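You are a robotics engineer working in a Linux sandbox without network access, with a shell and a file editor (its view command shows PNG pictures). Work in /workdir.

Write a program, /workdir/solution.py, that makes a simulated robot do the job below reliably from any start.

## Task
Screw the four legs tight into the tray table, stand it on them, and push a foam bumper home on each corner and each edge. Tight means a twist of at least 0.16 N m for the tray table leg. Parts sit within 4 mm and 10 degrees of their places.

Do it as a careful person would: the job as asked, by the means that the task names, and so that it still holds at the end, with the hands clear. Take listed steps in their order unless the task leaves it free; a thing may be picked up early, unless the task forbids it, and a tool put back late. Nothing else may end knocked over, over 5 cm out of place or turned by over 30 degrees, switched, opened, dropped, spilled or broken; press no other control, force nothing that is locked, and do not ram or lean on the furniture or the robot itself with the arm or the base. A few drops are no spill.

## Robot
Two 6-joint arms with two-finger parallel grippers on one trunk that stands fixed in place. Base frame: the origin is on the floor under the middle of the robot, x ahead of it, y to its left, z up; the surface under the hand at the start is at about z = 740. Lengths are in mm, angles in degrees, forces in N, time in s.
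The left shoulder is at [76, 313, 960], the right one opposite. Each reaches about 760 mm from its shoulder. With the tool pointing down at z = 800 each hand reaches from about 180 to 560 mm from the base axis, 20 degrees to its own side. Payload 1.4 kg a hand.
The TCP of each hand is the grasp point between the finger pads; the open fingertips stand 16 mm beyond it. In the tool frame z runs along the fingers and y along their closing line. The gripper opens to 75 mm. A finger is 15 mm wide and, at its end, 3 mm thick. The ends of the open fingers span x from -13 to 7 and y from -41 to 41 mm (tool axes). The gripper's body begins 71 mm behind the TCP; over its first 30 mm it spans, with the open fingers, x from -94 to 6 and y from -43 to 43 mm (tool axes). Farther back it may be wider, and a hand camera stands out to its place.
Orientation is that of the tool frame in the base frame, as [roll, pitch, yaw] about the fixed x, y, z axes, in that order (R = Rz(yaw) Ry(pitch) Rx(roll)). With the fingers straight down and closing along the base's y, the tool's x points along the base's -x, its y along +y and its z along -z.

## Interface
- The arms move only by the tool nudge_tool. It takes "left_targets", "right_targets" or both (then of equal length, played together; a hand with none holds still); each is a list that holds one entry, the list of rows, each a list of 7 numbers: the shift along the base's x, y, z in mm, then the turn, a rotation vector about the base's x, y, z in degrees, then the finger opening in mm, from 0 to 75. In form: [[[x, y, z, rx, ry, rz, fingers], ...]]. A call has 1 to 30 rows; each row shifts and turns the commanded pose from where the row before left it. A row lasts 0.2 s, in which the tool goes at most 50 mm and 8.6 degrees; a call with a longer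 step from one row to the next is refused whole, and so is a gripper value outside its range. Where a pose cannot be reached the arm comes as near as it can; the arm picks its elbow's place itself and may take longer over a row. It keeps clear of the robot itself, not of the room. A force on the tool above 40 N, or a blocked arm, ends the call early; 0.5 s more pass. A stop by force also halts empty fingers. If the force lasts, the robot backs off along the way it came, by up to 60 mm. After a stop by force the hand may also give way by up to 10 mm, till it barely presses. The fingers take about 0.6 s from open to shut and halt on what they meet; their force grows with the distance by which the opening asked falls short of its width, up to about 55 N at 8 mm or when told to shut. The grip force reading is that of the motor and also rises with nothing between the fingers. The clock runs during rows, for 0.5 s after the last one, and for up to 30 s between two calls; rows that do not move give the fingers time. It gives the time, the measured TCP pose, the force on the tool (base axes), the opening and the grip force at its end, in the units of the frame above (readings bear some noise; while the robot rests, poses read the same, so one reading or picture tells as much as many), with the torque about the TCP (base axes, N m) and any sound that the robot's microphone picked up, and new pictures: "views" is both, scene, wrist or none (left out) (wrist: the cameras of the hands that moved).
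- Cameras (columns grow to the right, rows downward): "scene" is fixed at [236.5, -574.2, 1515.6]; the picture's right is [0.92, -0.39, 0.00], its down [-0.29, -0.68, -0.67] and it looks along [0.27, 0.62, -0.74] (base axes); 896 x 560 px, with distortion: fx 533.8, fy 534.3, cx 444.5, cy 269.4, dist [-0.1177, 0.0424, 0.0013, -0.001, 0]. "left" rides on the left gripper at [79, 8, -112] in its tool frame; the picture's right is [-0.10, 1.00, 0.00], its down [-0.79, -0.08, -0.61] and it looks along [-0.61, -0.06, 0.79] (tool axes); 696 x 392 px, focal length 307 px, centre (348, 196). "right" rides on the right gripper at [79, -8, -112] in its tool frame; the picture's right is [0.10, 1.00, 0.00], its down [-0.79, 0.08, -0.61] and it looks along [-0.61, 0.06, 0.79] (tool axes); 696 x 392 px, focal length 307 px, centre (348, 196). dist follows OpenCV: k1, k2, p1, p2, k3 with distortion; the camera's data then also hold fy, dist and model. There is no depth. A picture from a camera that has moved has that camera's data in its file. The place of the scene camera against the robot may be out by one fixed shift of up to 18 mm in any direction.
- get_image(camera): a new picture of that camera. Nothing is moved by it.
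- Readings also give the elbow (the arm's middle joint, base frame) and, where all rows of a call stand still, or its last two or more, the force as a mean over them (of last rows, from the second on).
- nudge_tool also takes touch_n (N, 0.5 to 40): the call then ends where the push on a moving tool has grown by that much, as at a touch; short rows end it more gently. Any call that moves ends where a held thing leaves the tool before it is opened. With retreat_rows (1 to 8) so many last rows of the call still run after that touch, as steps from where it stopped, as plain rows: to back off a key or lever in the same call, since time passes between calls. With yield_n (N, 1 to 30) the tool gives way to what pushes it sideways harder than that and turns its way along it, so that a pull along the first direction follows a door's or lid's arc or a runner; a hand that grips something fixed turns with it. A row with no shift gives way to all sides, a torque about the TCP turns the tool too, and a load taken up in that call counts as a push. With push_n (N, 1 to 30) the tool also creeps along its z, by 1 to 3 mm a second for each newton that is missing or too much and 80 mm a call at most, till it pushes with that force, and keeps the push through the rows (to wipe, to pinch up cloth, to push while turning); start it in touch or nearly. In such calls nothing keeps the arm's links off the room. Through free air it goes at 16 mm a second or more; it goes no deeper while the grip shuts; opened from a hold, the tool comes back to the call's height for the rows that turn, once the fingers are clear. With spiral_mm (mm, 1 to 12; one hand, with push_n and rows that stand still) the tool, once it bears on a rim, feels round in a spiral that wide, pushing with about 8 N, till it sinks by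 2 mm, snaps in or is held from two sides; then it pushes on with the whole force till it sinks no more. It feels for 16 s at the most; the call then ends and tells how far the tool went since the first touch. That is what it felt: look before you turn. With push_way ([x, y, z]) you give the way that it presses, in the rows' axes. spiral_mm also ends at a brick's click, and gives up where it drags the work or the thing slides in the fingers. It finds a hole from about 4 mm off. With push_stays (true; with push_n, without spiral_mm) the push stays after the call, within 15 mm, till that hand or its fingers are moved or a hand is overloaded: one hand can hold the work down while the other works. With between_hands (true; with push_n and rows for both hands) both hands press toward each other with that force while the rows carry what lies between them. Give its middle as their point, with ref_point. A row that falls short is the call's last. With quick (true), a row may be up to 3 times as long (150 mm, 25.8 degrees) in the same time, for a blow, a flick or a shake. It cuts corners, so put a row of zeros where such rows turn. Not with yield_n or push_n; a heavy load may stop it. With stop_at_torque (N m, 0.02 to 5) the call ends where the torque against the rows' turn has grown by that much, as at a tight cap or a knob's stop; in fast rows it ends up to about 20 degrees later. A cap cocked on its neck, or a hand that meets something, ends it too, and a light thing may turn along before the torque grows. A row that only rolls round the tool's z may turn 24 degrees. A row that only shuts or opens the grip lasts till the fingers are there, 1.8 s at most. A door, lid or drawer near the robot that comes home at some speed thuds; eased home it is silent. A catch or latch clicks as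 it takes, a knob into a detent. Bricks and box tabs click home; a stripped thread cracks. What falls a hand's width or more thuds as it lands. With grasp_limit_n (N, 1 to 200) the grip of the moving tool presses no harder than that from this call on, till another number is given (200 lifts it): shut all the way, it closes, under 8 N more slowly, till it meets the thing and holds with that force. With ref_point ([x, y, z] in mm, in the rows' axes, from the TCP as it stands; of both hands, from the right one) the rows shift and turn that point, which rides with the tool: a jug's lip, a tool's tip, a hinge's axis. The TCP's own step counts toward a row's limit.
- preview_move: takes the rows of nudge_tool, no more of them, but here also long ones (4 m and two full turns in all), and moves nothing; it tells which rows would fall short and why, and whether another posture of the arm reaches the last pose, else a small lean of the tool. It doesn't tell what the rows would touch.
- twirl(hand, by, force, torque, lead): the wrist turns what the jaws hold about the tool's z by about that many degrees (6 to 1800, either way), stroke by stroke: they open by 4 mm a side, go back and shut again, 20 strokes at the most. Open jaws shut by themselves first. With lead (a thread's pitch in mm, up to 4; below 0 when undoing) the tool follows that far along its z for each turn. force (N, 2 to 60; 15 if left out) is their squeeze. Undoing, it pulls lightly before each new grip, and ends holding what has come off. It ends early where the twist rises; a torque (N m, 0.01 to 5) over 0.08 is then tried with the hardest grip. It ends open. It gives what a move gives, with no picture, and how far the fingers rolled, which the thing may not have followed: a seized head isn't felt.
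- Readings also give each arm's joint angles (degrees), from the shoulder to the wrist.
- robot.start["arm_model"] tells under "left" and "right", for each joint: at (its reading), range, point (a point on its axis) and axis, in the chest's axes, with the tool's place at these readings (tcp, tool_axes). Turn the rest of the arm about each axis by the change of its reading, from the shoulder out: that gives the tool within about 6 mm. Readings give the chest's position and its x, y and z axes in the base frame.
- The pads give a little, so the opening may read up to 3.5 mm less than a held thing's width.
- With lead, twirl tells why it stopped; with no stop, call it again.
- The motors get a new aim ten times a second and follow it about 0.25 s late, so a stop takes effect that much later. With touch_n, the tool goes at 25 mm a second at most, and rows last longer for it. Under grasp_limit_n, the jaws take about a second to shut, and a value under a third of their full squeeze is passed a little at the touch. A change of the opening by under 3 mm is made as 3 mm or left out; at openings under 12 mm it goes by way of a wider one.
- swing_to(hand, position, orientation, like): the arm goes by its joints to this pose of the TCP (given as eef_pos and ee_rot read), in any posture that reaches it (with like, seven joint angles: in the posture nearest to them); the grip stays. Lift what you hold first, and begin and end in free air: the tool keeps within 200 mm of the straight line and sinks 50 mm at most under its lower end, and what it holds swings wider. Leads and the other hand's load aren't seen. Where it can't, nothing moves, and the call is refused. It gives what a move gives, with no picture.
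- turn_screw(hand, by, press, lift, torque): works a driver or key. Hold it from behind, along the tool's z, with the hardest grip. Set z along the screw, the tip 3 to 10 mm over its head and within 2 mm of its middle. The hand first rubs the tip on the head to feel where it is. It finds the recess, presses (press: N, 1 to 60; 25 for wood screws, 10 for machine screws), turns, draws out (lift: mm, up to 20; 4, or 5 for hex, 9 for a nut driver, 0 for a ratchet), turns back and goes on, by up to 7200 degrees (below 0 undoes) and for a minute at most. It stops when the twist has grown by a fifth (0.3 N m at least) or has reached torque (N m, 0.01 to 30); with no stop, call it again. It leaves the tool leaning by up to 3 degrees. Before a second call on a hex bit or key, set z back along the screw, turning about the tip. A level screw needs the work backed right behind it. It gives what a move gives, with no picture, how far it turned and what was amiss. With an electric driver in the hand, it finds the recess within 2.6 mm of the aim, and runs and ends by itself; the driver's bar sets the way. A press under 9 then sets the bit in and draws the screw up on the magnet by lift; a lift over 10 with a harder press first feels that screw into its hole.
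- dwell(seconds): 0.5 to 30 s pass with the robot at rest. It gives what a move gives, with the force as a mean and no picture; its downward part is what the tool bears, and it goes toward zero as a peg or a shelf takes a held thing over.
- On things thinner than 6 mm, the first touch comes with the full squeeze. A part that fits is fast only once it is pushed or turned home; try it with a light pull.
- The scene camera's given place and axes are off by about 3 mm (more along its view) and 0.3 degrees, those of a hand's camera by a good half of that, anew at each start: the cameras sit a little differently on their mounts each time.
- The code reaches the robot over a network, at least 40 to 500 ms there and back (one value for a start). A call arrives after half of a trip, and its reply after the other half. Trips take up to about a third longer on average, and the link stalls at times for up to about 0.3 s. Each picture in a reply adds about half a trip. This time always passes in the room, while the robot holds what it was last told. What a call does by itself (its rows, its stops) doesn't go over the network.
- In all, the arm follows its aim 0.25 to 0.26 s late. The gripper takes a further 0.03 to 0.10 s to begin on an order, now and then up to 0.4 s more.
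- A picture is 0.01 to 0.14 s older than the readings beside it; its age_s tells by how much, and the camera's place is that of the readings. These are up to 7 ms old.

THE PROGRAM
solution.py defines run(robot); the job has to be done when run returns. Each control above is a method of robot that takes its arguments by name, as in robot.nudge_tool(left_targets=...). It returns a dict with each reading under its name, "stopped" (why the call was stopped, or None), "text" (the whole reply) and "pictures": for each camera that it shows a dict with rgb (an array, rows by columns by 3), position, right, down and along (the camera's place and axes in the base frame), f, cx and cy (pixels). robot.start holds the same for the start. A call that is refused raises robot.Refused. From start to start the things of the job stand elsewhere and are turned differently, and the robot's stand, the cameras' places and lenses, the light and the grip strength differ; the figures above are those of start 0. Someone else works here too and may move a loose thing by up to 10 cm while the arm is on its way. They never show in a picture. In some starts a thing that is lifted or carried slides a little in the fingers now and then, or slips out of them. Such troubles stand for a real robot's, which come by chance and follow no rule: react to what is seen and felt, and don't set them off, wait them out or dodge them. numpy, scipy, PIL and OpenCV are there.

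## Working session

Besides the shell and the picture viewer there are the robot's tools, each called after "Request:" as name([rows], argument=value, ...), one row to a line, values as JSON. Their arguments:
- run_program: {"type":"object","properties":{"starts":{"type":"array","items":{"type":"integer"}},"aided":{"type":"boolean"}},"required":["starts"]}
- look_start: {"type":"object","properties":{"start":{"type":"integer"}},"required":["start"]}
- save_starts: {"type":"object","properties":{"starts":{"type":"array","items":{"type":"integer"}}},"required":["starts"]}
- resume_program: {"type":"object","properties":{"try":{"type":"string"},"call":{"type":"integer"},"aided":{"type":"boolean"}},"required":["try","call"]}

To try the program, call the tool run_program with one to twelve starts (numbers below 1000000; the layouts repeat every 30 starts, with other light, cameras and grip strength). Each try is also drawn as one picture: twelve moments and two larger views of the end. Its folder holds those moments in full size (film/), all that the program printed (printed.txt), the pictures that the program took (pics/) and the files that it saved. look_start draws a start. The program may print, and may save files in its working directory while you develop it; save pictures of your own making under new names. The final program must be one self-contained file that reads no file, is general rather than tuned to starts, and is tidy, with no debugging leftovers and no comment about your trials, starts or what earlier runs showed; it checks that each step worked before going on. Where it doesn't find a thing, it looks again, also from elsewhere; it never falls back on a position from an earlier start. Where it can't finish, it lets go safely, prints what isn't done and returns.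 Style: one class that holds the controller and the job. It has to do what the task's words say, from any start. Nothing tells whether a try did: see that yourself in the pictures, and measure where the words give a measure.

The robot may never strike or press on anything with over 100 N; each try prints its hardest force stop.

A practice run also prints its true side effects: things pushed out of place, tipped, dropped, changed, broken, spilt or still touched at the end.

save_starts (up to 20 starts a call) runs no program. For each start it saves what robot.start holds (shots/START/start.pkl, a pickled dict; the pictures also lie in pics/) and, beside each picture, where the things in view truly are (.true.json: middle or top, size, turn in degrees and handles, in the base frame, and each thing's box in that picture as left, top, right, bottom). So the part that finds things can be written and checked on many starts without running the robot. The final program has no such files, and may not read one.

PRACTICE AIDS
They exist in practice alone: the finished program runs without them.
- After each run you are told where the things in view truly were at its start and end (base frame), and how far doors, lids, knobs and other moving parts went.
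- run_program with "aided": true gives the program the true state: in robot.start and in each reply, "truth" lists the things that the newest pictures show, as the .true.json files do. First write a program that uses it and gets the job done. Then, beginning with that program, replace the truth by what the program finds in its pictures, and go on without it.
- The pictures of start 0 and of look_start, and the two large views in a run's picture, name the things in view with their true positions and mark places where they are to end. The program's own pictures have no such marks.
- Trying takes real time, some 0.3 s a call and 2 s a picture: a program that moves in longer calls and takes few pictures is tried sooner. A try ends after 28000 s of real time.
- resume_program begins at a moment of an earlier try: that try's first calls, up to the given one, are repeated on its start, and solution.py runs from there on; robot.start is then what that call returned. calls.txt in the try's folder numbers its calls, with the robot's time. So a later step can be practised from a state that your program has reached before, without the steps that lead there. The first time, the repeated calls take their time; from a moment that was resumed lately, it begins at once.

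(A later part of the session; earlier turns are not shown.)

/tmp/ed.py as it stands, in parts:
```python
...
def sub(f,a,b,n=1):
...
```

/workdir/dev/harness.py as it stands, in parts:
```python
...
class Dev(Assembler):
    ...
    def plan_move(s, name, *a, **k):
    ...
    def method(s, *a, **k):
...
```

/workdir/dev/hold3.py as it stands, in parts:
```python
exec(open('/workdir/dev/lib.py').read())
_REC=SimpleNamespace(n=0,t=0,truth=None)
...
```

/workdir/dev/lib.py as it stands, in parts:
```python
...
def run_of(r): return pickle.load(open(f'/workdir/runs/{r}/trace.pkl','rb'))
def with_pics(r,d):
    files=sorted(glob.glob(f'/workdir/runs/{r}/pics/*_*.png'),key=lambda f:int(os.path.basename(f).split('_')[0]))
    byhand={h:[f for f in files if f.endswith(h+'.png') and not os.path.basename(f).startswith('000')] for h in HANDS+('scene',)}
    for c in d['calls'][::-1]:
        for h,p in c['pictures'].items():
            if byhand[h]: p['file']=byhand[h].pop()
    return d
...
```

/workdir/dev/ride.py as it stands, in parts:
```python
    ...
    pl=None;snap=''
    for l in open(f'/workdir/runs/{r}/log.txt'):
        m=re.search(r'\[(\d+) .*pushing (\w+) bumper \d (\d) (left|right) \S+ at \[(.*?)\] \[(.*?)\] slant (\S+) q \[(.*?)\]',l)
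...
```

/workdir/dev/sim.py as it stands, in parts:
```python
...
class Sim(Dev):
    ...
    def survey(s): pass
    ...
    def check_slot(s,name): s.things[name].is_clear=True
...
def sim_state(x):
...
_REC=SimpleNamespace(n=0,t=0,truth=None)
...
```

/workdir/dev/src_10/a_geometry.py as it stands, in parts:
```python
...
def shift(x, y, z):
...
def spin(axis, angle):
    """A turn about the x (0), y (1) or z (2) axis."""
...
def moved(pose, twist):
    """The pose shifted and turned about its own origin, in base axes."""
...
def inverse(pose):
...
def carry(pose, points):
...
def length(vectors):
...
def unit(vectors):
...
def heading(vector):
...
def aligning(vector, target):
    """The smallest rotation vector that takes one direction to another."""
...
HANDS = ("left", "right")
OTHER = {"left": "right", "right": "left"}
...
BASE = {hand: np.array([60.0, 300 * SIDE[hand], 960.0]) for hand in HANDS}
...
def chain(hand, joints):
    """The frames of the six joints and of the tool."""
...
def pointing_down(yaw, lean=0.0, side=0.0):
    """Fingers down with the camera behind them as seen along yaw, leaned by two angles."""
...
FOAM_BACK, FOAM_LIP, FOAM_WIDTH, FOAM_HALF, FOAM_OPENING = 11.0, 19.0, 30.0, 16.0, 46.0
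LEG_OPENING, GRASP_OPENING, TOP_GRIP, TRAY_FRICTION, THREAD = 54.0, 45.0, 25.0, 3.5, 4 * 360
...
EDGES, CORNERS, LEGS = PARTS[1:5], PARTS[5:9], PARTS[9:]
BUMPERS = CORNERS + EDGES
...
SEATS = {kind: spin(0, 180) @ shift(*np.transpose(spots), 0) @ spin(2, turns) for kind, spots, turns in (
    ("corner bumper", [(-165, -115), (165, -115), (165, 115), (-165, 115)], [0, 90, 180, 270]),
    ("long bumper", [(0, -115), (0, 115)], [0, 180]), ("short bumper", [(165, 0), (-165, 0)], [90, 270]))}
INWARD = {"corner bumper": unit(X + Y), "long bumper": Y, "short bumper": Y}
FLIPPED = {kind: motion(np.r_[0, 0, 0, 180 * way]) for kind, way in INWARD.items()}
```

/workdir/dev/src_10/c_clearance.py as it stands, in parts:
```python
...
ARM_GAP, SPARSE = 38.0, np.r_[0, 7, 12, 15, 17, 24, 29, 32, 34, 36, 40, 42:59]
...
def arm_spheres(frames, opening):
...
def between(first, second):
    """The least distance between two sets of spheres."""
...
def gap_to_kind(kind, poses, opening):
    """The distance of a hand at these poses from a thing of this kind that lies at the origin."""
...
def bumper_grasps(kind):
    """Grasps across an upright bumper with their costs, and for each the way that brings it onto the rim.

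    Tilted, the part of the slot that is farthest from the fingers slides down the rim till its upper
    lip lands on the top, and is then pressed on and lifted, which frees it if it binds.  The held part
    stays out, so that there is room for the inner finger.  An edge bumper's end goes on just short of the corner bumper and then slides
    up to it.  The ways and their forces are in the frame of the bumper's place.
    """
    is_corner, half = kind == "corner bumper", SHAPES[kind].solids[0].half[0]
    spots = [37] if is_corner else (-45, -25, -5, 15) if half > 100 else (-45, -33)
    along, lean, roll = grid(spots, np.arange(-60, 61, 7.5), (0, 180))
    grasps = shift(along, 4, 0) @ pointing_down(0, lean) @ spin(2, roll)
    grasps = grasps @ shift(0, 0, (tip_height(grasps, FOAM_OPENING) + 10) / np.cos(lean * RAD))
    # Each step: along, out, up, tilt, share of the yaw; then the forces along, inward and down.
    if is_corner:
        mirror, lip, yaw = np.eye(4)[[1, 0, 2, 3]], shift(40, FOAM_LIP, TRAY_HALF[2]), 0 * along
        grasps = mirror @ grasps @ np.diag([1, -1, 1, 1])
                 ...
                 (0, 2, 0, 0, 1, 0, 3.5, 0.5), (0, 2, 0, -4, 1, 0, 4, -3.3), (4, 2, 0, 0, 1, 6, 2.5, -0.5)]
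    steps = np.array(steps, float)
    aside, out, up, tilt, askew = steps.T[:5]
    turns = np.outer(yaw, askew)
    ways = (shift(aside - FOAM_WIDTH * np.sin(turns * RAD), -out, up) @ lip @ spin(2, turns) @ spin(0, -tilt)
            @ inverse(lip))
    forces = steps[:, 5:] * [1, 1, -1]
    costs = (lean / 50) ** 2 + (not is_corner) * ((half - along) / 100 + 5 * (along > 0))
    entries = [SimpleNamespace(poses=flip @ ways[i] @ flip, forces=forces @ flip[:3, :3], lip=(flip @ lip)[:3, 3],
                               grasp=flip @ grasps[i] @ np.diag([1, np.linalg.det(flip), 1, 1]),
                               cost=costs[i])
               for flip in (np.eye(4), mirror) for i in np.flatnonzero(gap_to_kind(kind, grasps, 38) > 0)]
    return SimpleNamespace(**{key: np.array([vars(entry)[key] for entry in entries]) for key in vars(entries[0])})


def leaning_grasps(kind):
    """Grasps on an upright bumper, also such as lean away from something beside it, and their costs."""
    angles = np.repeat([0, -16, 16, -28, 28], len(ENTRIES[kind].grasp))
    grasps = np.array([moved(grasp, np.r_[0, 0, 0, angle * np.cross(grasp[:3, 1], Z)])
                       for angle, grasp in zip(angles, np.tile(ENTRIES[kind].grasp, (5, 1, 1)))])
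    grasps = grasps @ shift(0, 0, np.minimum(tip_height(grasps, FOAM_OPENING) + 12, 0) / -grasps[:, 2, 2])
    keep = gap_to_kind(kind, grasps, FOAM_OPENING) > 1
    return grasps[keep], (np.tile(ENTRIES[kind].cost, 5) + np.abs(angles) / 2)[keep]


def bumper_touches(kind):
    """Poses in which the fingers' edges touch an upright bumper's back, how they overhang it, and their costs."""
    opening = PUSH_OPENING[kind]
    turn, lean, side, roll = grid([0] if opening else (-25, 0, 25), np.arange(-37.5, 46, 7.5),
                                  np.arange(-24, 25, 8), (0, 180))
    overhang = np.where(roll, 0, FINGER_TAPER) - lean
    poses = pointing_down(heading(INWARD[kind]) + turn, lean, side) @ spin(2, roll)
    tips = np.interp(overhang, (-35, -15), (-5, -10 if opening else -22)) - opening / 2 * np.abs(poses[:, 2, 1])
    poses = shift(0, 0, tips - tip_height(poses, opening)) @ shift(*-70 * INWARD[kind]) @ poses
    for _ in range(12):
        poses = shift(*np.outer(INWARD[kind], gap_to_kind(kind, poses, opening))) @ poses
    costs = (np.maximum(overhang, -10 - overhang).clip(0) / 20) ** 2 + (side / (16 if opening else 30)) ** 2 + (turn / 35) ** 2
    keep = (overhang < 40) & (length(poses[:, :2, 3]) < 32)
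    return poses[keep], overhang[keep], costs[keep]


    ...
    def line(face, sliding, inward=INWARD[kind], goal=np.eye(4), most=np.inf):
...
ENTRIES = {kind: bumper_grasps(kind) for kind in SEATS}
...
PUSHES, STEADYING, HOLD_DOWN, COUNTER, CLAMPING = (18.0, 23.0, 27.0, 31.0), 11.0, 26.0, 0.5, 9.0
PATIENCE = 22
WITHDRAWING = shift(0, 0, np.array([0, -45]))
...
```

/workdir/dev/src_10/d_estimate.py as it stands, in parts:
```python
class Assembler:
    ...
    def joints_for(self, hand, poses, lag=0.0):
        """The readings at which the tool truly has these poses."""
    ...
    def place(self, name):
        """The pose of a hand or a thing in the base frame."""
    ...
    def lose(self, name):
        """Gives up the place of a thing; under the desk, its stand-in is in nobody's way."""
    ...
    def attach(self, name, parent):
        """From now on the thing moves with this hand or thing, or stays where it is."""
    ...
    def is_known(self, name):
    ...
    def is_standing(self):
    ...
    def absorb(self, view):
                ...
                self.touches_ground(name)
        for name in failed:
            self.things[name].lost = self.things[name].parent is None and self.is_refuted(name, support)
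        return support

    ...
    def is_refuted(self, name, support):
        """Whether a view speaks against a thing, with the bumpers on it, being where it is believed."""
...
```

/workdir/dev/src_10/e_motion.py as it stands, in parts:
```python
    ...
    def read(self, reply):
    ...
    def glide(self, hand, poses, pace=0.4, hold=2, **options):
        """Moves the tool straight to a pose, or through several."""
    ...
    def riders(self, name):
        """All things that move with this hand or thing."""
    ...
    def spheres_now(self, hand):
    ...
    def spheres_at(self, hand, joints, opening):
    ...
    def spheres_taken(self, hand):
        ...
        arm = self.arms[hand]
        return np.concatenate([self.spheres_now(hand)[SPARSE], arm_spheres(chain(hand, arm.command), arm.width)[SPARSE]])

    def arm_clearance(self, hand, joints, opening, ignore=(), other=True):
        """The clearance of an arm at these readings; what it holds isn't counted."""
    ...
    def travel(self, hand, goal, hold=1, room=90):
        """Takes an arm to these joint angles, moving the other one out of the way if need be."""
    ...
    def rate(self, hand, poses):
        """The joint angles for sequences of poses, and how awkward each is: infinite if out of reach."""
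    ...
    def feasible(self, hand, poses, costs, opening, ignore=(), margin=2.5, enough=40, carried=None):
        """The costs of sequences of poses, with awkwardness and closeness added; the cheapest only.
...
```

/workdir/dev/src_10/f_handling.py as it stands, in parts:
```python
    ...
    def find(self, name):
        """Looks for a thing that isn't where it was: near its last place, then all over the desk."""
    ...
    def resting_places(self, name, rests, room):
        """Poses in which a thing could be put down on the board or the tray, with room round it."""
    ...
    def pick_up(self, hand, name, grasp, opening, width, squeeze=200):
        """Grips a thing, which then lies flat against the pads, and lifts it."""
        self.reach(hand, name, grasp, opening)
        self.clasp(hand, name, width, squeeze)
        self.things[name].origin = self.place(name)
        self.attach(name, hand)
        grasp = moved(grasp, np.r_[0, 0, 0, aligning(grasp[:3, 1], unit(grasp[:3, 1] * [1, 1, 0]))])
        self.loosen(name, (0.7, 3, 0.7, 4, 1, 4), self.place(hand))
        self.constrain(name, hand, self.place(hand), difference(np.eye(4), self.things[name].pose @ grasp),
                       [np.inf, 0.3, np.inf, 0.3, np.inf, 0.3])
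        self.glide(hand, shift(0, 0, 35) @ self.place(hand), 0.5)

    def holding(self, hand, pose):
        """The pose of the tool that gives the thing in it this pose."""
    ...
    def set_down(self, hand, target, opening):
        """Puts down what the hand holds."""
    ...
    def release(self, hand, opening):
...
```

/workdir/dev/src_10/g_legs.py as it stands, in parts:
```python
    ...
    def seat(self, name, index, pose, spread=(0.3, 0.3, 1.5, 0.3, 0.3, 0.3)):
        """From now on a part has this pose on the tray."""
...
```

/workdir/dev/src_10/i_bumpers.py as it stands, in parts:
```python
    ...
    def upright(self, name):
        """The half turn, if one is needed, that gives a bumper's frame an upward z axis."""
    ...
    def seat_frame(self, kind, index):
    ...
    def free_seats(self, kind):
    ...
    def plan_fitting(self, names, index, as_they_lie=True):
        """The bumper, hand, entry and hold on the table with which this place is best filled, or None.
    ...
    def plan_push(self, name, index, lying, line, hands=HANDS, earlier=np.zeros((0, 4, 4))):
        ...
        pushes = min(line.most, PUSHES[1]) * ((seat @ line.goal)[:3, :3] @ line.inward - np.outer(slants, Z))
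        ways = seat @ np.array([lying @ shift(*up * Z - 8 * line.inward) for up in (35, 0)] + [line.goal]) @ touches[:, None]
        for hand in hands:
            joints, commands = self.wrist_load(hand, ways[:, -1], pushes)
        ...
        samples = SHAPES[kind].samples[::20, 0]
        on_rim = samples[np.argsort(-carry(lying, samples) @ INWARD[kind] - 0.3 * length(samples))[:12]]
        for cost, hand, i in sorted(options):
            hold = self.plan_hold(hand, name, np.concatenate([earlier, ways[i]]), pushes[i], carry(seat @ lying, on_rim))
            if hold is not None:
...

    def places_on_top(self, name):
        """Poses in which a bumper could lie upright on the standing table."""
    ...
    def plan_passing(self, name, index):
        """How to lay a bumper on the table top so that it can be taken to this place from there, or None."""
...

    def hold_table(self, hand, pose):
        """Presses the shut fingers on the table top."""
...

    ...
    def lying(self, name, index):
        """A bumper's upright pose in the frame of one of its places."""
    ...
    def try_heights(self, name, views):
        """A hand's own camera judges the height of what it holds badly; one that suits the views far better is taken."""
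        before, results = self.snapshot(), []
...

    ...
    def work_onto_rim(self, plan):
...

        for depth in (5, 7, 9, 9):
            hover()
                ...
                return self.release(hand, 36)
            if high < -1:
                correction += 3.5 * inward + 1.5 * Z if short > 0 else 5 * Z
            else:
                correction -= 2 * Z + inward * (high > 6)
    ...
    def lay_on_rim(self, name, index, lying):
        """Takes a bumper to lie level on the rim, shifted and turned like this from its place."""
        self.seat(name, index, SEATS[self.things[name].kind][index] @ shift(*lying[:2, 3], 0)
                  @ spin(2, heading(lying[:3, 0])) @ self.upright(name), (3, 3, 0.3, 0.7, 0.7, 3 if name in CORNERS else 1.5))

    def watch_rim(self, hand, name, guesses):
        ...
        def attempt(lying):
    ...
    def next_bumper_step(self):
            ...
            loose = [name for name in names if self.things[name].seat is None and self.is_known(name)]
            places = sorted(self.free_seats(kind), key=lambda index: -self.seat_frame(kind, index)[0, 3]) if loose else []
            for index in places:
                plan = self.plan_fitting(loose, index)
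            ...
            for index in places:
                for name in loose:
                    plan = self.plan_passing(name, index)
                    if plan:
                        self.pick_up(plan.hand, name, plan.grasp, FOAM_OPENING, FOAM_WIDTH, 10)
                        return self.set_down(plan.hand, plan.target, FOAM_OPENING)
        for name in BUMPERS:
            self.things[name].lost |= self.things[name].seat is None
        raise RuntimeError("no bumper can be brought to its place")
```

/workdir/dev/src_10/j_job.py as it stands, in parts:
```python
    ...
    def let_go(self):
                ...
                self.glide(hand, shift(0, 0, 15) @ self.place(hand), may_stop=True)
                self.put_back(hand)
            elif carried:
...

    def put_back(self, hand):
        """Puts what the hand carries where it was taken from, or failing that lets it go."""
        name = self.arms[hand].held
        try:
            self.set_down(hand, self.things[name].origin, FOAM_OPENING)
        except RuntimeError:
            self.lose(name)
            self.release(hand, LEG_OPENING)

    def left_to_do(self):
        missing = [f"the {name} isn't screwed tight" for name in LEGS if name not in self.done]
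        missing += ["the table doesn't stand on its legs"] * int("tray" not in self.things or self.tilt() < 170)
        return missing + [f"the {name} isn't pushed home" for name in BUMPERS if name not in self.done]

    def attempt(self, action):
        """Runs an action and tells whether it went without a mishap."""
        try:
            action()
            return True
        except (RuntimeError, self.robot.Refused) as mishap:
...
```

```bash
cd /workdir; export OMP_NUM_THREADS=1 OPENBLAS_NUM_THREADS=1; cat > /tmp/e.py <<'E'
exec(open('/workdir/dev/ed.py').read())
# grasps that no longer reach the bumper
sub('src/c_clearance.py','    keep = gap_to_kind(kind, grasps, FOAM_OPENING) > 1\n','    keep = (gap_to_kind(kind, grasps, FOAM_OPENING) > 1) & (grasps[:, 2, 3] < 12)\n')
sub('src/c_clearance.py','PATIENCE = 22','PATIENCE = 30')
sub('src/c_clearance.py','''    lip lands on the top, and is then pressed on and lifted, which frees it if it binds.  The held part
    stays out, so that there is room for the inner finger.  An edge bumper's end goes on just short of the corner bumper and then slides
    up to it.  The ways and their forces are in the frame of the bumper's place.
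''','''    lip lands on the top, and is then pressed on and lifted, which frees it if it binds.  The held part
    stays out, so that there is room for the inner finger.  An edge bumper's end goes on just short of
    the corner bumper and then slides up to it.  The ways and their forces are in the frame of the
    bumper's place.
''')
sub('src/c_clearance.py','''    costs = (np.maximum(overhang, -10 - overhang).clip(0) / 20) ** 2 + (side / (16 if opening else 30)) ** 2 + (turn / 35) ** 2
''','''    costs = ((np.maximum(overhang, -10 - overhang).clip(0) / 20) ** 2 + (side / (16 if opening else 30)) ** 2
             + (turn / 35) ** 2)
''')
sub('src/e_motion.py','''        return np.concatenate([self.spheres_now(hand)[SPARSE], arm_spheres(chain(hand, arm.command), arm.width)[SPARSE]])
''','''        believed = arm_spheres(chain(hand, arm.command), arm.width)
        return np.concatenate([self.spheres_now(hand)[SPARSE], believed[SPARSE]])
''')
f='src/i_bumpers.py'
sub(f,'''        ways = seat @ np.array([lying @ shift(*up * Z - 8 * line.inward) for up in (35, 0)] + [line.goal]) @ touches[:, None]
''','''        stations = [lying @ shift(*up * Z - 8 * line.inward) for up in (35, 0)] + [line.goal]
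        ways = seat @ np.array(stations) @ touches[:, None]
''')
sub(f,'''        on_rim = samples[np.argsort(-carry(lying, samples) @ INWARD[kind] - 0.3 * length(samples))[:12]]
''','''        on_rim = samples[np.argsort(-carry(lying, samples) @ INWARD[kind] - 0.3 * length(samples))[:12]]
        watched = carry(seat @ lying, on_rim)
''')
sub(f,'pushes[i], carry(seat @ lying, on_rim))','pushes[i], watched)')
sub(f,'''"""A hand's own camera judges the height of what it holds badly; one that suits the views far better is taken."""''','''"""A hand's camera judges the height of what it holds badly; one that suits the views far better is taken."""''')
sub(f,'''        self.seat(name, index, SEATS[self.things[name].kind][index] @ shift(*lying[:2, 3], 0)
                  @ spin(2, heading(lying[:3, 0])) @ self.upright(name), (3, 3, 0.3, 0.7, 0.7, 3 if name in CORNERS else 1.5))
''','''        level = shift(*lying[:2, 3], 0) @ spin(2, heading(lying[:3, 0])) @ self.upright(name)
        self.seat(name, index, SEATS[self.things[name].kind][index] @ level,
                  (3, 3, 0.3, 0.7, 0.7, 3 if name in CORNERS else 1.5))
''')
sub(f,'''            places = sorted(self.free_seats(kind), key=lambda index: -self.seat_frame(kind, index)[0, 3]) if loose else []
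''','''            for name in loose:
                plan = name in EDGES and self.is_rolled(name) and self.plan_handing(name)
                if plan:
                    return self.hand_over(name, plan)
            loose = [name for name in loose if not self.is_rolled(name)]
            places = self.free_seats(kind) if loose else []
            places.sort(key=lambda index: -self.seat_frame(kind, index)[0, 3])
''')
sub(f,'for depth in (5, 7, 9, 9):','for depth in (6, 7.5, 9, 9):')
sub(f,'''            if high < -1:
                correction += 3.5 * inward + 1.5 * Z if short > 0 else 5 * Z
''','''            if high < (3 if name in EDGES and short > 0 else -1):
                correction += 3.5 * inward + 2 * Z if short > 0 else 5 * Z
''')
sub(f,'''    def hold_table(self, hand, pose):''','''    def is_rolled(self, name):
        """Whether a bumper lies with its slot upward or downward."""
        return abs(self.place(name)[2, 2]) < 0.7

    def spare_places(self, name):
        """Poses in which a bumper could lie upright on the table top or the board, and their costs."""
        on_top = self.places_on_top(name) if self.is_standing() else np.zeros((0, 4, 4))
        on_board = self.resting_places(name, shift(0, 0, FOAM_HALF) @ spin(2, np.arange(0, 360, 30)), 25)
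        return np.concatenate([on_top, on_board]), np.r_[np.zeros(len(on_top)), np.full(len(on_board), 6)]

    def plan_laying(self, hand, name, grasp, places, costs):
        """The one of these places at which a bumper is best put down with this grasp, or None."""
        poses = (places @ grasp)[:, None]
        poses = np.concatenate([poses @ WITHDRAWING, shift(0, 0, 30) @ poses], 1)
        costs = self.feasible(hand, poses, costs, FOAM_OPENING, [name], 1.5)
        return places[np.argmin(costs)] if np.isfinite(costs).any() else None

    def plan_handing(self, name):
        """How one hand can pass a rolled edge bumper to the other, which can lay it down upright; or None."""
        kind, count, options = self.things[name].kind, 20000, []
        grasps = ENTRIES[kind].grasp
        outward = -grasps[:, 0, 2] * np.sign(grasps[:, 0, 3])
        grasps = grasps[(np.abs(grasps[:, 0, 3]) > 35) & (outward > -0.01) & (outward < 0.62)]
        middle = shift(0, (FOAM_LIP - FOAM_BACK) / 2, 0)
        level = max(middle @ spin(0, [90, 270]) @ inverse(middle), key=lambda roll: (self.place(name) @ roll)[2, 2])
        for hand in HANDS:
            other = OTHER[hand]
            picks = self.feasible(hand, (self.place(name) @ level @ grasps)[:, None] @ WITHDRAWING,
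                                  grasps[:, 0, 2] ** 2, FOAM_OPENING, [name], 1.5)
            if not np.isfinite(picks).any():
                continue
            given = self.random.choice(np.flatnonzero(np.isfinite(picks)), count)
            taken = self.random.integers(len(grasps), size=count)
            flips = np.array([np.eye(4), FLIPPED[kind]])[self.random.integers(2, size=count)]
            spots = self.random.uniform((270, -70, 1000), (440, 70, 1080), (count, 3))
            yaw, lean, side, roll = self.random.uniform((-25, 10, -35, -130), (25, 70, 35, 130), (count, 4)).T
            giving = shift(*spots.T) @ pointing_down(heading(spots - BASE[hand]) + yaw, lean, side) @ spin(2, roll)
            poses = giving @ inverse(level @ grasps[given])
            tools = {hand: giving[:, None] @ WITHDRAWING, other: (poses @ flips @ grasps[taken])[:, None] @ WITHDRAWING}
            costs = picks[given] + 3 * grasps[taken, 0, 2] ** 2 + 3 * poses[:, 2, 0] ** 2
            costs[grasps[given, 0, 3] * (flips @ grasps[taken])[:, 0, 3] > 0] = np.inf
            costs = self.feasible(other, tools[other], costs + self.rate(hand, tools[hand])[1], FOAM_OPENING, [name],
                                  20, 200)
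            for i in np.argsort(costs)[:min(200, np.isfinite(costs).sum())]:
                joints = {side: self.joints_for(side, tools[side][i]) for side in HANDS}
                spheres = [self.spheres_at(side, joints[side], FOAM_OPENING)[:, SPARSE].reshape(-1, 4) for side in HANDS]
                gap = between(*spheres)
                if gap > ARM_GAP + 8 and self.arm_clearance(hand, joints[hand], FOAM_OPENING, [name], False).min() > 20:
                    options.append(SimpleNamespace(hand=hand, giving=level @ grasps[given[i]], joints=joints[hand][0],
                                                   taking=flips[i] @ grasps[taken[i]], flip=flips[i],
                                                   cost=costs[i] + 200 / gap))
        places, costs = self.spare_places(name)
        for plan in sorted(options, key=lambda plan: plan.cost)[:20]:
            plan.target = self.plan_laying(OTHER[plan.hand], name, plan.taking, places @ plan.flip, costs)
            if plan.target is not None:
                return plan
        return None

    def hand_over(self, name, plan):
        taker = OTHER[plan.hand]
        self.pick_up(plan.hand, name, plan.giving, FOAM_OPENING, FOAM_WIDTH, 10)
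        self.travel(plan.hand, plan.joints)
        self.pick_up(taker, name, plan.taking, FOAM_OPENING + 8, FOAM_WIDTH, 10)
        self.set_down(taker, plan.target, FOAM_OPENING)

    def hold_table(self, hand, pose):''')
f='src/f_handling.py'
sub(f,'''        """Grips a thing, which then lies flat against the pads, and lifts it."""
''','''        """Grips a thing, which then lies flat against the pads, and lifts it; a hand that held it lets go."""
        giver = self.things[name].parent
''')
sub(f,'''        self.things[name].origin = self.place(name)
        self.attach(name, hand)
        grasp = moved(grasp, np.r_[0, 0, 0, aligning(grasp[:3, 1], unit(grasp[:3, 1] * [1, 1, 0]))])
''','''        if giver not in HANDS:
            self.things[name].origin = self.place(name)
        self.attach(name, hand)
        if giver in HANDS:
            self.release(giver, opening)
        normal = unit(grasp[:3, 1] * (Z if abs(grasp[2, 1]) > 0.9 else X + Y))
        grasp = moved(grasp, np.r_[0, 0, 0, aligning(grasp[:3, 1], normal)])
''')
sub(f,'''        self.glide(hand, shift(0, 0, 35) @ self.place(hand), 0.5)

    def holding''','''        if giver not in HANDS:
            self.glide(hand, shift(0, 0, 35) @ self.place(hand), 0.5)

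    def holding''')
f='src/j_job.py'
method(f,'put_back','''    def put_back(self, hand):
        """Puts what the hand carries where it was taken from or at a spare place, or failing that lets it go."""
        name = self.arms[hand].held
        origin, grasp = self.things[name].origin, inverse(self.things[name].pose)
        targets = [origin]
        if name in BUMPERS:
            places, costs = self.spare_places(name)
            places = places @ (np.eye(4) if grasp[2, 2] < 0 else FLIPPED[self.things[name].kind])
            targets = [self.plan_laying(hand, name, grasp, origin[None], np.zeros(1)),
                       self.plan_laying(hand, name, grasp, places, costs), origin]
        for target in targets:
            if target is not None and self.riders(hand) and self.attempt(self.set_down, hand, target, FOAM_OPENING):
                return
        if self.riders(hand):
            self.lose(name)
        self.release(hand, LEG_OPENING)
''')
sub(f,'''    def attempt(self, action):
        """Runs an action and tells whether it went without a mishap."""
        try:
            action()
''','''    def attempt(self, action, *arguments):
        """Runs an action and tells whether it went without a mishap."""
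        try:
            action(*arguments)
''')
sub('src/d_estimate.py','''        for name in failed:
            self.things[name].lost = self.things[name].parent is None and self.is_refuted(name, support)
''','''        for name in sorted(failed, key=lambda name: name != "tray"):
            may_be_hidden = name != "tray" and not self.is_known("tray")
            if self.things[name].parent is None and not may_be_hidden:
                self.things[name].lost = self.is_refuted(name, support)
''')
E
python3 /tmp/e.py; grep -n "def attempt" -A10 dev/harness.py; cat > dev/m_q.py <<'E'
import time
np.set_printoptions(precision=1,suppress=True,linewidth=200)
for kind in SEATS: print(kind,ENTRIES[kind].grasp[:,2,3].max(),len(leaning_grasps(kind)[0]),np.unique(ENTRIES[kind].grasp[:,0,3].round()//5*5))
for st,n in (('069_start143:605','short bumper 2'),('069_start126:760','long bumper 1')):
    a=sim_state(st);t=time.time();p=a.plan_handing(n);print(st,round(time.time()-t,1),p and (p.hand,p.cost,p.joints,p.giving[:3,3],p.giving[:3,2],p.taking[:3,3],p.taking[:3,2],p.target[:3,3],p.target[:3,1]))
    if p:
        a.hand_over(n,p);print('calls',_REC.n,a.place(n)[:3,3],a.place(n)[:3,2]);a.things[n].is_clear=True
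        print(a.plan_fitting([n],a.free_seats(a.things[n].kind)[0]) is not None, a.plan_passing(n,a.free_seats(a.things[n].kind)[0]) is not None)
a=sim_state('069_start138:580');a.put_back('left');print(a.place('long bumper 1')[:3,3],a.place('long bumper 1')[:3,2])
E
python3 dev/sim.py m_q 2>&1 | tail -22
```

```text
88:    def attempt(s, action):
89-        def logged():
90-            try: action()
91-            except (RuntimeError, s.robot.Refused) as e:
92-                L('MISHAP', e, [f.name for f in _tb.extract_tb(e.__traceback__) if f.name not in ('method', 'logged')][-5:]); raise
93-        logged.__name__ = action.__name__
94-        return super().attempt(logged)
95-    def mark(s, tag):
96-        L('MARK', tag); s.marks[_REC.n] = _pickle.dumps(_state(s))
97-    def show(s, tag, hand):
98-        d = s.reply; arm = s.arms[hand]
corner bumper 39.74613391789284 106 [-35.   0.  30.  35.  40.  45.  70. 105.]
long bumper 39.74613391789284 620 [-115.  -95.  -85.  -80.  -75.  -65.  -60.  -55.  -50.  -45.  -40.  -35.  -30.  -25.  -20.  -15.  -10.   -5.    0.    5.   10.   15.   20.   25.   30.   35.   40.   45.   50.   55.   60.   70.   75.
   80.   90.  110.]
short bumper 39.74613391789284 346 [-115. -105.  -80.  -70.  -60.  -55.  -50.  -45.  -40.  -35.  -30.  -25.  -15.   -5.    0.   10.   20.   25.   30.   35.   40.   45.   50.   55.   65.   75.  100.  110.]
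069_start143:605 1.7 ('left', np.float64(3.895946739598448), array([-45.6,  -3.9, 109.9,  30.4,  15.3, -15.6]), array([-48.9,  10.7,  -0. ]), array([ 0.5, -0.9,  0. ]), array([45.8,  4. ,  5.7]), array([-0.1,  0. , -1. ]), array([353.5, -73.3, 906.7]), array([-0.7, -0.7,  0. ]))
calls 16 [353.5 -73.4 906.5] [-0.  0.  1.]
True True
069_start126:760 1.0 ('left', np.float64(4.1979796476253295), array([-33.5,   8.7,  93.3,  32.7,  42.1, -22.6]), array([-48.9,  10.7,  -0. ]), array([ 0.5, -0.9,  0. ]), array([45.8,  4. ,  5.7]), array([-0.1,  0. , -1. ]), array([376.6,  59.8, 906.2]), array([ 0.9,  0.4, -0. ]))
calls 31 [376.1  60.4 906. ] [-0.  0.  1.]
False True
Traceback (most recent call last):
  File "/workdir/dev/sim.py", line 40, in <module>
    exec(open(f'/workdir/dev/{sys.argv[1]}.py').read())
    ~~~~^^^^^^^^^^^^^^^^^^^^^^^^^^^^^^^^^^^^^^^^^^^^^^^
  File "<string>", line 9, in <module>
  File "<string>", line 3072, in put_back
TypeError: Dev.attempt() takes 2 positional arguments but 5 were given
```

```bash
cd /workdir; export OMP_NUM_THREADS=1 OPENBLAS_NUM_THREADS=1; cat > /tmp/e.py <<'E'
exec(open('/workdir/dev/ed.py').read())
sub('dev/harness.py','def attempt(s, action):','def attempt(s, action, *args):')
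sub('dev/harness.py','try: action()','try: action(*args)')
sub('src/c_clearance.py','''    entries = [SimpleNamespace(poses=flip''','''    fitting = np.flatnonzero((gap_to_kind(kind, grasps, 38) > 0) & (grasps[:, 2, 3] < 12))
    entries = [SimpleNamespace(poses=flip''')
sub('src/c_clearance.py','for i in np.flatnonzero(gap_to_kind(kind, grasps, 38) > 0)]','for i in fitting]')
sub('src/i_bumpers.py','''                spheres = [self.spheres_at(side, joints[side], FOAM_OPENING)[:, SPARSE].reshape(-1, 4) for side in HANDS]
                gap = between(*spheres)
''','''                gap = between(*(self.spheres_at(side, joints[side], FOAM_OPENING)[:, SPARSE].reshape(-1, 4)
                                for side in HANDS))
''')
E
grep -h "fitting .* at " runs/06[69]_*/log.txt | sed -E 's/.* at \[ *[-0-9.]+ +[-0-9.]+ +([-0-9.]+) *\].*/\1/' | sort -n | uniq -c | tr '\n' ';'; python3 /tmp/e.py; python3 dev/sim.py m_q 2>&1 | tail -8 | cut -c1-250
cat > dev/m_ho.py <<'E'
def main(a):
    a.survey()
    for name in ('short bumper 1', 'short bumper 2', 'long bumper 1', 'long bumper 2'):
        if not a.things[name].is_clear: a.check_slot(name)
    shorts = sorted(('short bumper 1', 'short bumper 2'), key=lambda n: a.place(n)[0, 3])
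    longs = sorted(('long bumper 1', 'long bumper 2'), key=lambda n: -a.place(n)[1, 3])
    for name in (shorts[0], longs[0]):
        try:
            kind = a.things[name].kind; up = a.upright(name); grasps, costs = leaning_grasps(kind)
            places, pc = a.spare_places(name)
            places = np.concatenate([a.place(name)[None] @ up, places]); pc = np.r_[0, pc]
            tilted = shift(0, 0, 5) @ places @ spin(0, 38) @ up
            plan = a.plan_move(name, HANDS, up @ grasps, costs, FOAM_OPENING, tilted, pc)
            print(name, 'roll plan', plan and (plan.hand, plan.target[:3, 3].round(), plan.target[:3, 1].round(1)))
            a.pick_up(plan.hand, name, plan.grasp, FOAM_OPENING, FOAM_WIDTH, 10)
            a.set_down(plan.hand, plan.target, FOAM_OPENING + 10)
            a.things[name].lost = True; a.find(name); a.check_slot(name)
            print(name, 'rolled', a.is_rolled(name), a.place(name)[:3, 3].round(), a.place(name)[:3, 1].round(1))
            if a.is_rolled(name):
                plan = a.plan_handing(name); print('  handing', plan and (plan.hand, round(plan.cost, 1), plan.target[:3, 3].round()))
                if not a.attempt(a.hand_over, name, plan): a.attempt(a.let_go)
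                if a.things[name].lost: a.find(name)
                a.check_slot(name)
                print('  then rolled', a.is_rolled(name), a.place(name)[:3, 3].round(), a.place(name)[:3, 1].round(1))
        except Exception:
            print(_tb.format_exc()[-500:]); a.attempt(a.let_go)
_run = run
def run(robot):
    _run(robot)
    raise RuntimeError("test build: only the hand-over is tried, not the job")
E
python3 build.py m_ho
```

```text
     57 5.6;      2 5.7;     82 6.3;     25 6.4;     48 6.7;     12 6.8;short bumper 6.830414049348556 346 [-55. -50. -45. -40. -35. -30.  25.  30.  35.  40.  45.  50.]
069_start143:605 1.8 ('left', np.float64(3.895946739598448), array([-45.6,  -3.9, 109.9,  30.4,  15.3, -15.6]), array([-48.9,  10.7,  -0. ]), array([ 0.5, -0.9,  0. ]), array([45.8,  4. ,  5.7]), array([-0.1,  0. , -1. ]), array([353.5, -73.3, 906.7]
calls 16 [353.5 -73.4 906.5] [-0.  0.  1.]
True True
069_start126:760 1.0 ('left', np.float64(4.1979796476253295), array([-33.5,   8.7,  93.3,  32.7,  42.1, -22.6]), array([-48.9,  10.7,  -0. ]), array([ 0.5, -0.9,  0. ]), array([45.8,  4. ,  5.7]), array([-0.1,  0. , -1. ]), array([376.6,  59.8, 906.2
calls 31 [376.1  60.4 906. ] [-0.  0.  1.]
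False True
[402.5  35.6 905.3] [ 0. -0.  1.]
3277 lines
```

Request:
run_program(starts=[125,126,143,134], aided=true)

```text
start 125: the program crashed; ended at 298 s after 94 calls; force stops 0; side effects: none; picture: runs/071_start125/film.png
truly, at the start (base frame, mm): tray table top middle [360.0, 60.0, 760.0], turned -90.0 degrees; tray table leg middle [406.0, 440.0, 761.0], turned 136.0 degrees; tray table leg middle [580.0, 20.0, 756.0], turned 155.0 degrees; tray table leg middle [405.0, 385.0, 811.0], turned 12.0 degrees; tray table leg middle [482.0, 381.0, 762.0], turned -148.0 degrees; corner bumper middle [321.0, 294.0, 762.0], turned 45.0 degrees; corner bumper middle [321.0, 394.0, 762.0], turned 45.0 degrees; corner bumper middle [231.0, 294.0, 762.0], turned 45.0 degrees; corner bumper middle [231.0, 394.0, 762.0], turned 45.0 degrees; long edge bumper middle [360.0, -161.0, 762.0], turned 0.0 degrees; short edge bumper middle [280.0, -286.0, 762.0], turned 0.0 degrees; long edge bumper middle [360.0, -223.0, 762.0], turned 0.0 degrees; short edge bumper middle [440.0, -286.0, 762.0], turned 0.0 degrees; work board middle [360.0, 60.0, 743.0], turned -90.0 degrees
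truly, at the end (base frame, mm): tray table top middle [360.0, 60.0, 760.0], turned -90.0 degrees; tray table leg middle [406.0, 440.0, 762.0], turned 137.0 degrees; tray table leg middle [580.0, 20.0, 756.0], turned 155.0 degrees; tray table leg middle [405.0, 385.0, 811.0], turned 12.0 degrees; tray table leg middle [481.0, 381.0, 762.0], turned -148.0 degrees; corner bumper middle [321.0, 294.0, 762.0], turned 45.0 degrees; corner bumper middle [321.0, 394.0, 762.0], turned 45.0 degrees; corner bumper middle [231.0, 294.0, 762.0], turned 45.0 degrees; corner bumper middle [231.0, 394.0, 762.0], turned 45.0 degrees; long edge bumper middle [367.0, 56.0, 774.0], turned 91.0 degrees; short edge bumper middle [279.0, -292.0, 761.0], turned 2.0 degrees; long edge bumper middle [360.0, -223.0, 762.0], turned 0.0 degrees; short edge bumper middle [440.0, -286.0, 762.0], turned 0.0 degrees; work board middle [360.0, 60.0, 743.0], turned -90.0 degrees; tray table leaflet middle [710.0, 86.0, 873.0], turned -96.0 degrees
short bumper 1 roll plan ('right', array([ 275., -287.,  768.]), array([0. , 0.8, 0.6]))
short bumper 1 rolled False [ 273. -282.  762.] [ 0.1 -1.  -0. ]
long bumper 1 roll plan ('right', array([ 355., -164.,  768.]), array([0. , 0.8, 0.6]))
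long bumper 1 rolled True [ 355. -164.  758.] [ 0. -0.  1.]
  handing ('right', np.float64(4.4), array([360.,  61., 775.]))
  then rolled True [365.  56. 780.] [ 0. -0. -1.]
calls 94 time 297.6 cpu 49 wall 307
Traceback (most recent call last):
  File "solution.py", line 3276, in run
    raise RuntimeError("test build: only the hand-over is tried, not the job")
RuntimeError: test build: only the hand-over is tried, not the job

start 126: the program crashed; ended at 230 s after 69 calls; force stops 0; side effects: none; picture: runs/071_start126/film.png
truly, at the start (base frame, mm): tray table top middle [360.0, 110.0, 760.0], turned -90.0 degrees; tray table leg middle [547.0, 486.0, 760.0], turned -76.0 degrees; tray table leg middle [396.0, 598.0, 756.0], turned -93.0 degrees; tray table leg middle [555.0, 151.0, 759.0], turned -17.0 degrees; tray table leg middle [519.0, 272.0, 762.0], turned -5.0 degrees; corner bumper middle [321.0, 344.0, 762.0], turned 45.0 degrees; corner bumper middle [321.0, 444.0, 762.0], turned 45.0 degrees; corner bumper middle [231.0, 344.0, 762.0], turned 45.0 degrees; corner bumper middle [231.0, 444.0, 762.0], turned 45.0 degrees; long edge bumper middle [360.0, -111.0, 762.0], turned 0.0 degrees; short edge bumper middle [280.0, -236.0, 762.0], turned 0.0 degrees; long edge bumper middle [360.0, -173.0, 762.0], turned 0.0 degrees; short edge bumper middle [440.0, -236.0, 762.0], turned 0.0 degrees; work board middle [360.0, 110.0, 743.0], turned -90.0 degrees; tray table leaflet middle [684.0, 120.0, 873.0], turned -90.0 degrees
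truly, at the end (base frame, mm): tray table top middle [360.0, 110.0, 760.0], turned -90.0 degrees; tray table leg middle [547.0, 486.0, 760.0], turned -76.0 degrees; tray table leg middle [396.0, 598.0, 756.0], turned -93.0 degrees; tray table leg middle [555.0, 151.0, 759.0], turned -17.0 degrees; tray table leg middle [519.0, 272.0, 762.0], turned -5.0 degrees; corner bumper middle [321.0, 344.0, 762.0], turned 45.0 degrees; corner bumper middle [321.0, 444.0, 762.0], turned 45.0 degrees; corner bumper middle [231.0, 344.0, 762.0], turned 45.0 degrees; corner bumper middle [231.0, 444.0, 762.0], turned 45.0 degrees; long edge bumper middle [359.0, -118.0, 761.0], turned 0.0 degrees; short edge bumper middle [277.0, -234.0, 763.0], turned -3.0 degrees; long edge bumper middle [359.0, -175.0, 762.0], turned 0.0 degrees; short edge bumper middle [440.0, -236.0, 762.0], turned 0.0 degrees; work board middle [360.0, 110.0, 743.0], turned -90.0 degrees; tray table leaflet middle [684.0, 120.0, 873.0], turned -90.0 degrees
short bumper 1 roll plan ('right', array([ 285., -241.,  769.]), array([0. , 0.8, 0.6]))
short bumper 1 rolled False [ 280. -244.  760.] [0.1 1.  0. ]
long bumper 1 roll plan ('right', array([ 365., -117.,  769.]), array([0. , 0.8, 0.6]))
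long bumper 1 rolled False [ 360. -104.  768.] [-0. -1. -0.]
calls 69 time 229.1 cpu 47 wall 229
Traceback (most recent call last):
  File "solution.py", line 3276, in run
    raise RuntimeError("test build: only the hand-over is tried, not the job")
RuntimeError: test build: only the hand-over is tried, not the job

start 143: the program crashed; ended at 166 s after 55 calls; force stops 0; side effects: none; picture: runs/071_start143/film.png
truly, at the start (base frame, mm): tray table top middle [380.0, -65.0, 760.0], turned -178.0 degrees; tray table leg middle [423.0, 119.0, 761.0], turned -127.0 degrees; tray table leg middle [421.0, 289.0, 761.0], turned -137.0 degrees; tray table leg middle [584.0, 156.0, 756.0], turned 161.0 degrees; tray table leg middle [418.0, 361.0, 761.0], turned -136.0 degrees; corner bumper middle [321.0, 194.0, 762.0], turned 45.0 degrees; corner bumper middle [321.0, 294.0, 762.0], turned 45.0 degrees; corner bumper middle [231.0, 194.0, 762.0], turned 45.0 degrees; corner bumper middle [231.0, 294.0, 762.0], turned 45.0 degrees; long edge bumper middle [360.0, -261.0, 762.0], turned 0.0 degrees; short edge bumper middle [280.0, -386.0, 762.0], turned 0.0 degrees; long edge bumper middle [360.0, -323.0, 762.0], turned 0.0 degrees; short edge bumper middle [440.0, -386.0, 762.0], turned 0.0 degrees; work board middle [360.0, -40.0, 743.0], turned -90.0 degrees
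truly, at the end (base frame, mm): tray table top middle [380.0, -65.0, 760.0], turned -178.0 degrees; tray table leg middle [423.0, 119.0, 761.0], turned -127.0 degrees; tray table leg middle [421.0, 289.0, 761.0], turned -137.0 degrees; tray table leg middle [584.0, 156.0, 756.0], turned 161.0 degrees; tray table leg middle [418.0, 361.0, 761.0], turned -136.0 degrees; long edge bumper middle [360.0, -261.0, 762.0], turned 0.0 degrees; short edge bumper middle [280.0, -399.0, 761.0], turned 1.0 degrees; long edge bumper middle [360.0, -323.0, 762.0], turned 0.0 degrees; short edge bumper middle [440.0, -386.0, 762.0], turned 0.0 degrees; work board middle [360.0, -40.0, 743.0], turned -90.0 degrees
short bumper 2 roll plan ('right', array([ 284., -393.,  769.]), array([-0. ,  0.8,  0.6]))
short bumper 2 rolled False [ 315. -273.  766.] [ 0.  1. -0.]
long bumper 1 roll plan ('left', array([363., -26., 779.]), array([ 0.4, -0.7,  0.6]))
^^^^^^^^^^^^^^^^^^^^^^^^^^^^^^^^^^^^^^^^^^^^
  File "solution.py", line 3216, in method
    try: return getattr(Assembler, name)(s, *a, **k)
                ~~~~~~~~~~~~~~~~~~~~~~~~^^^^^^^^^^^^
  File "solution.py", line 1894, in pick_up
    self.reach(hand, name, grasp, opening)
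    ~~~~~~~~~~^^^^^^^^^^^^^^^^^^^^^^^^^^^^
  File "solution.py", line 1875, in reach
    raise RuntimeError(f"the {name} or the tray is not where it was")
RuntimeError: the long bumper 1 or the tray is not where it was

calls 55 time 166.3 cpu 40 wall 172
Traceback (most recent call last):
  File "solution.py", line 3276, in run
    raise RuntimeError("test build: only the hand-over is tried, not the job")
RuntimeError: test build: only the hand-over is tried, not the job

start 134: the program crashed; ended at 271 s after 95 calls; force stops 0; side effects: none; picture: runs/071_start134/film.png
truly, at the start (base frame, mm): tray table top middle [444.0, 110.0, 760.0], turned 0.0 degrees; tray table leg middle [509.0, 292.0, 761.0], turned -69.0 degrees; tray table leg middle [457.0, 376.0, 761.0], turned -151.0 degrees; tray table leg middle [468.0, 522.0, 761.0], turned -64.0 degrees; tray table leg middle [228.0, 215.0, 760.0], turned -108.0 degrees; corner bumper middle [371.0, 344.0, 762.0], turned 45.0 degrees; corner bumper middle [371.0, 444.0, 762.0], turned 45.0 degrees; corner bumper middle [281.0, 344.0, 762.0], turned 45.0 degrees; corner bumper middle [281.0, 444.0, 762.0], turned 45.0 degrees; long edge bumper middle [410.0, -111.0, 762.0], turned 0.0 degrees; short edge bumper middle [330.0, -236.0, 762.0], turned 0.0 degrees; long edge bumper middle [410.0, -173.0, 762.0], turned 0.0 degrees; short edge bumper middle [490.0, -236.0, 762.0], turned 0.0 degrees; work board middle [410.0, 110.0, 743.0], turned -90.0 degrees
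truly, at the end (base frame, mm): tray table top middle [444.0, 110.0, 760.0], turned 0.0 degrees; tray table leg middle [509.0, 292.0, 762.0], turned -68.0 degrees; tray table leg middle [457.0, 376.0, 762.0], turned -151.0 degrees; tray table leg middle [468.0, 522.0, 761.0], turned -64.0 degrees; tray table leg middle [227.0, 215.0, 760.0], turned -108.0 degrees; corner bumper middle [371.0, 344.0, 762.0], turned 45.0 degrees; corner bumper middle [371.0, 444.0, 762.0], turned 45.0 degrees; corner bumper middle [281.0, 344.0, 762.0], turned 45.0 degrees; corner bumper middle [281.0, 444.0, 762.0], turned 45.0 degrees; long edge bumper middle [377.0, -26.0, 762.0], turned -3.0 degrees; short edge bumper middle [423.0, 183.0, 774.0], turned -29.0 degrees; long edge bumper middle [410.0, -173.0, 762.0], turned 0.0 degrees; short edge bumper middle [490.0, -236.0, 762.0], turned 0.0 degrees; work board middle [410.0, 110.0, 743.0], turned -90.0 degrees; tray table leaflet middle [747.0, 51.0, 873.0], turned -89.0 degrees
short bumper 1 roll plan ('right', array([ 329., -240.,  768.]), array([-0. ,  0.8,  0.6]))
short bumper 1 rolled True [ 329. -247.  759.] [ 0. -0.  1.]
  handing ('right', np.float64(4.5), array([420., 184., 774.]))
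  then rolled False [424. 183. 775.] [-0.5 -0.9  0. ]
long bumper 1 roll plan ('left', array([ 408., -117.,  768.]), array([0. , 0.8, 0.6]))
~~~~~~~~~~~^^^^^^^^^^^^^^^^^^^^^^^^^^^^^^^^^^^^^^^^^^^^^^^^^^^^^^^^^^^^^^^^
  File "solution.py", line 1637, in follow
    self.drive({hand: path}, pace, hold, least=pace * steps / np.interp(gaps, (3, 12, 22), (12, 25, 80)) + 1e-3)
    ~~~~~~~~~~^^^^^^^^^^^^^^^^^^^^^^^^^^^^^^^^^^^^^^^^^^^^^^^^^^^^^^^^^^^^^^^^^^^^^^^^^^^^^^^^^^^^^^^^^^^^^^^^^^
  File "solution.py", line 1420, in drive
    raise RuntimeError(f"a move was stopped: {stopped}")
RuntimeError: a move was stopped: the arm didn't follow

method: a move was stopped: stopped in row 1 (left hand): the held thing left the tool; the commanded pose is now the measured one
calls 95 time 270.9 cpu 46 wall 285
Traceback (most recent call last):
  File "solution.py", line 3276, in run
    raise RuntimeError("test build: only the hand-over is tried, not the job")
RuntimeError: test build: only the hand-over is tried, not the job
```

```bash
cd /workdir; export OMP_NUM_THREADS=1; sed -n 20,60p dev/lib.py; grep -hE "MARK check_slot| slot |search .*bumper|look .*(sh|lo)[12]\(" runs/071_start125/log.txt | tail -14 | sed -e 's/array//g; s/  */ /g' | cut -c1-140; cat > /tmp/p.py <<'E'
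exec(open('/workdir/dev/lib.py').read())
import re
ims=[]
for r in ('071_start125','071_start126','071_start134'):
    d=with_pics(r,run_of(r));log=open(f'/workdir/runs/{r}/log.txt').read()
    for m in re.finditer(r'\[(\d+) \d+\] +slot (\w+ bumper \d) (\[.*?\])',log):
        n=int(m[1]);ps=[(i,h,p) for i,c in enumerate(d['calls'][:n]) for h,p in c['pictures'].items()][-2:]
        for i,h,p in ps: ims.append(cv2.resize(cv2.putText(cv2.imread(p['file']),f'{r[-3:]} {i} {m[2]} {m[3]}',(5,25),0,.8,(0,255,255),2),None,fx=.55,fy=.55,interpolation=cv2.INTER_AREA))
print(len(ims))
ims=ims+[ims[0]*0]*(-len(ims)%4)
cv2.imwrite('/tmp/o.png',np.vstack([np.hstack(ims[i:i+4]) for i in range(0,len(ims),4)]))
E
python3 /tmp/p.py
```

```text
    def __init__(s,r):
        s.d=with_pics(r,run_of(r));s.start=s.d['start'];s.i=0
    def __getattr__(s,name):
        def call(**k):
            c=dict(s.d['calls'][s.i]);s.i+=1
            assert c['call'][0]==name
            c['pictures']={h:dict(p,rgb=rgb_of(p)) for h,p in c['pictures'].items()}
            return c
        return call
def state_at(d,n,pick=None):
    a=Dev.__new__(Dev);a.views=[];a.trace=[];a.marks={};_load(a,pickle.loads(d['marks'][n]));return a
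def all_truth(d,upto=10**9):
    T={}
    for c in [d['start']]+[c for c in d['calls'] if c['n']<=upto]:
        for t in c.get('truth') or []: T[t['name'],tuple(np.round(np.array(t['centre'])/8))]=t
    return list(T.values())
def compare(a,T):
    B=[t for t in T if 'board' in t['name']][0];b=a.place('board');Bt=shift(*B['centre'][:2],746)@spin(2,wrapped(B['yaw']+90,180));out=[]
    for n in PARTS+['leaflet']:
        if n not in a.things or a.things[n].lost: out.append(f'{_short(n)}:MISSING');continue
        k=a.things[n].kind;M=Bt@inverse(b)@a.place(n);c=_centre(k,M)
        if k=='leaflet': c=M[:3,3]+[0,0,133]
        TT=[t for t in T if t['name']==_NAMES.get(k,'tray table leaflet')]
        if not TT: continue
        t=min(TT,key=lambda t:length(c-t['centre']));e=c-t['centre']
        if k=='leg':
            tilt=np.degrees(np.arccos(M[2,2]));ang=wrapped(heading(M[:3,2])-t['yaw']+90) if 10<t['tilt']<170 else 0
            out.append(f"{_short(n)}:{e[0]:.0f},{e[1]:.0f},{e[2]:.0f}/{tilt-t['tilt']:.0f}")
        elif k in('long bumper','short bumper'):
            if length(e)>2.5 or M[1,1]<.99: out.append(f"{_short(n)}:{e.round(0)} slot {M[:3,1].round(1)}")
        elif length(e)>(2.5 if k!='leaflet' else 12): out.append(f"{_short(n)}:{e.round(0)}")
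    return ' '.join(out)+f" board {(b[:2,3]-Bt[:2,3]).round(0)}"
def overlay(a,view,rgb,sc=2):
    im=cv2.resize(np.clip(rgb[...,::-1]*1.2,0,255).astype(np.uint8),None,fx=sc,fy=sc,interpolation=cv2.INTER_CUBIC)
    cam=a.camera(view.hand)
    for name,(P,n,col,sp,by) in a.outlines(view,[k for k,t in a.things.items() if not t.lost]).items():
        px=project(view,cam,carry(a.drawn(name),P));d,f=find_edges(view,px,n,col,by,np.full(len(P),2.6))
        for u,ok in zip(px,f&(np.abs(d)<1.6)): cv2.circle(im,(int((u[0]+.5)*sc),int((u[1]+.5)*sc)),1,(0,255,0) if ok else (0,0,255),-1)
    return im
[16 68] MARK check_slot short bumper 2
[20 79] slot short bumper 2 [0. 1. 0.] [0. 1. 0.]
[20 79] MARK check_slot long bumper 1
[26 97] slot long bumper 1 [ 0. 1. -0.] [ 0. 1. -0.]
[26 97] MARK check_slot long bumper 2
[32 117] slot long bumper 2 [ 0. 1. -0.] [ 0. 1. -0.]
[43 146] search short bumper 1 True [ 273. -280.3 764.7] [-0. -0. 1.] -179.0
[45 152] MARK check_slot short bumper 1
[63 205] search long bumper 1 True [ 354.8 -155.4 767.6] [ 0. -0. -1.] 0.0
[66 213] MARK check_slot long bumper 1
[72 234] slot long bumper 1 [-0. -0. 1.] [-0. -1. -0.]
[82 268] look left innov 1.7 0.32 lo1:860/0.76/0.74 sh2:60/0.24/0.14 lo1(([2.2, 0.1, 1.2]), 15.0, 151)
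[90 289] MARK check_slot long bumper 1
[94 298] slot long bumper 1 [ 0. 0. -1.] [1. 0. 0.]
36
```

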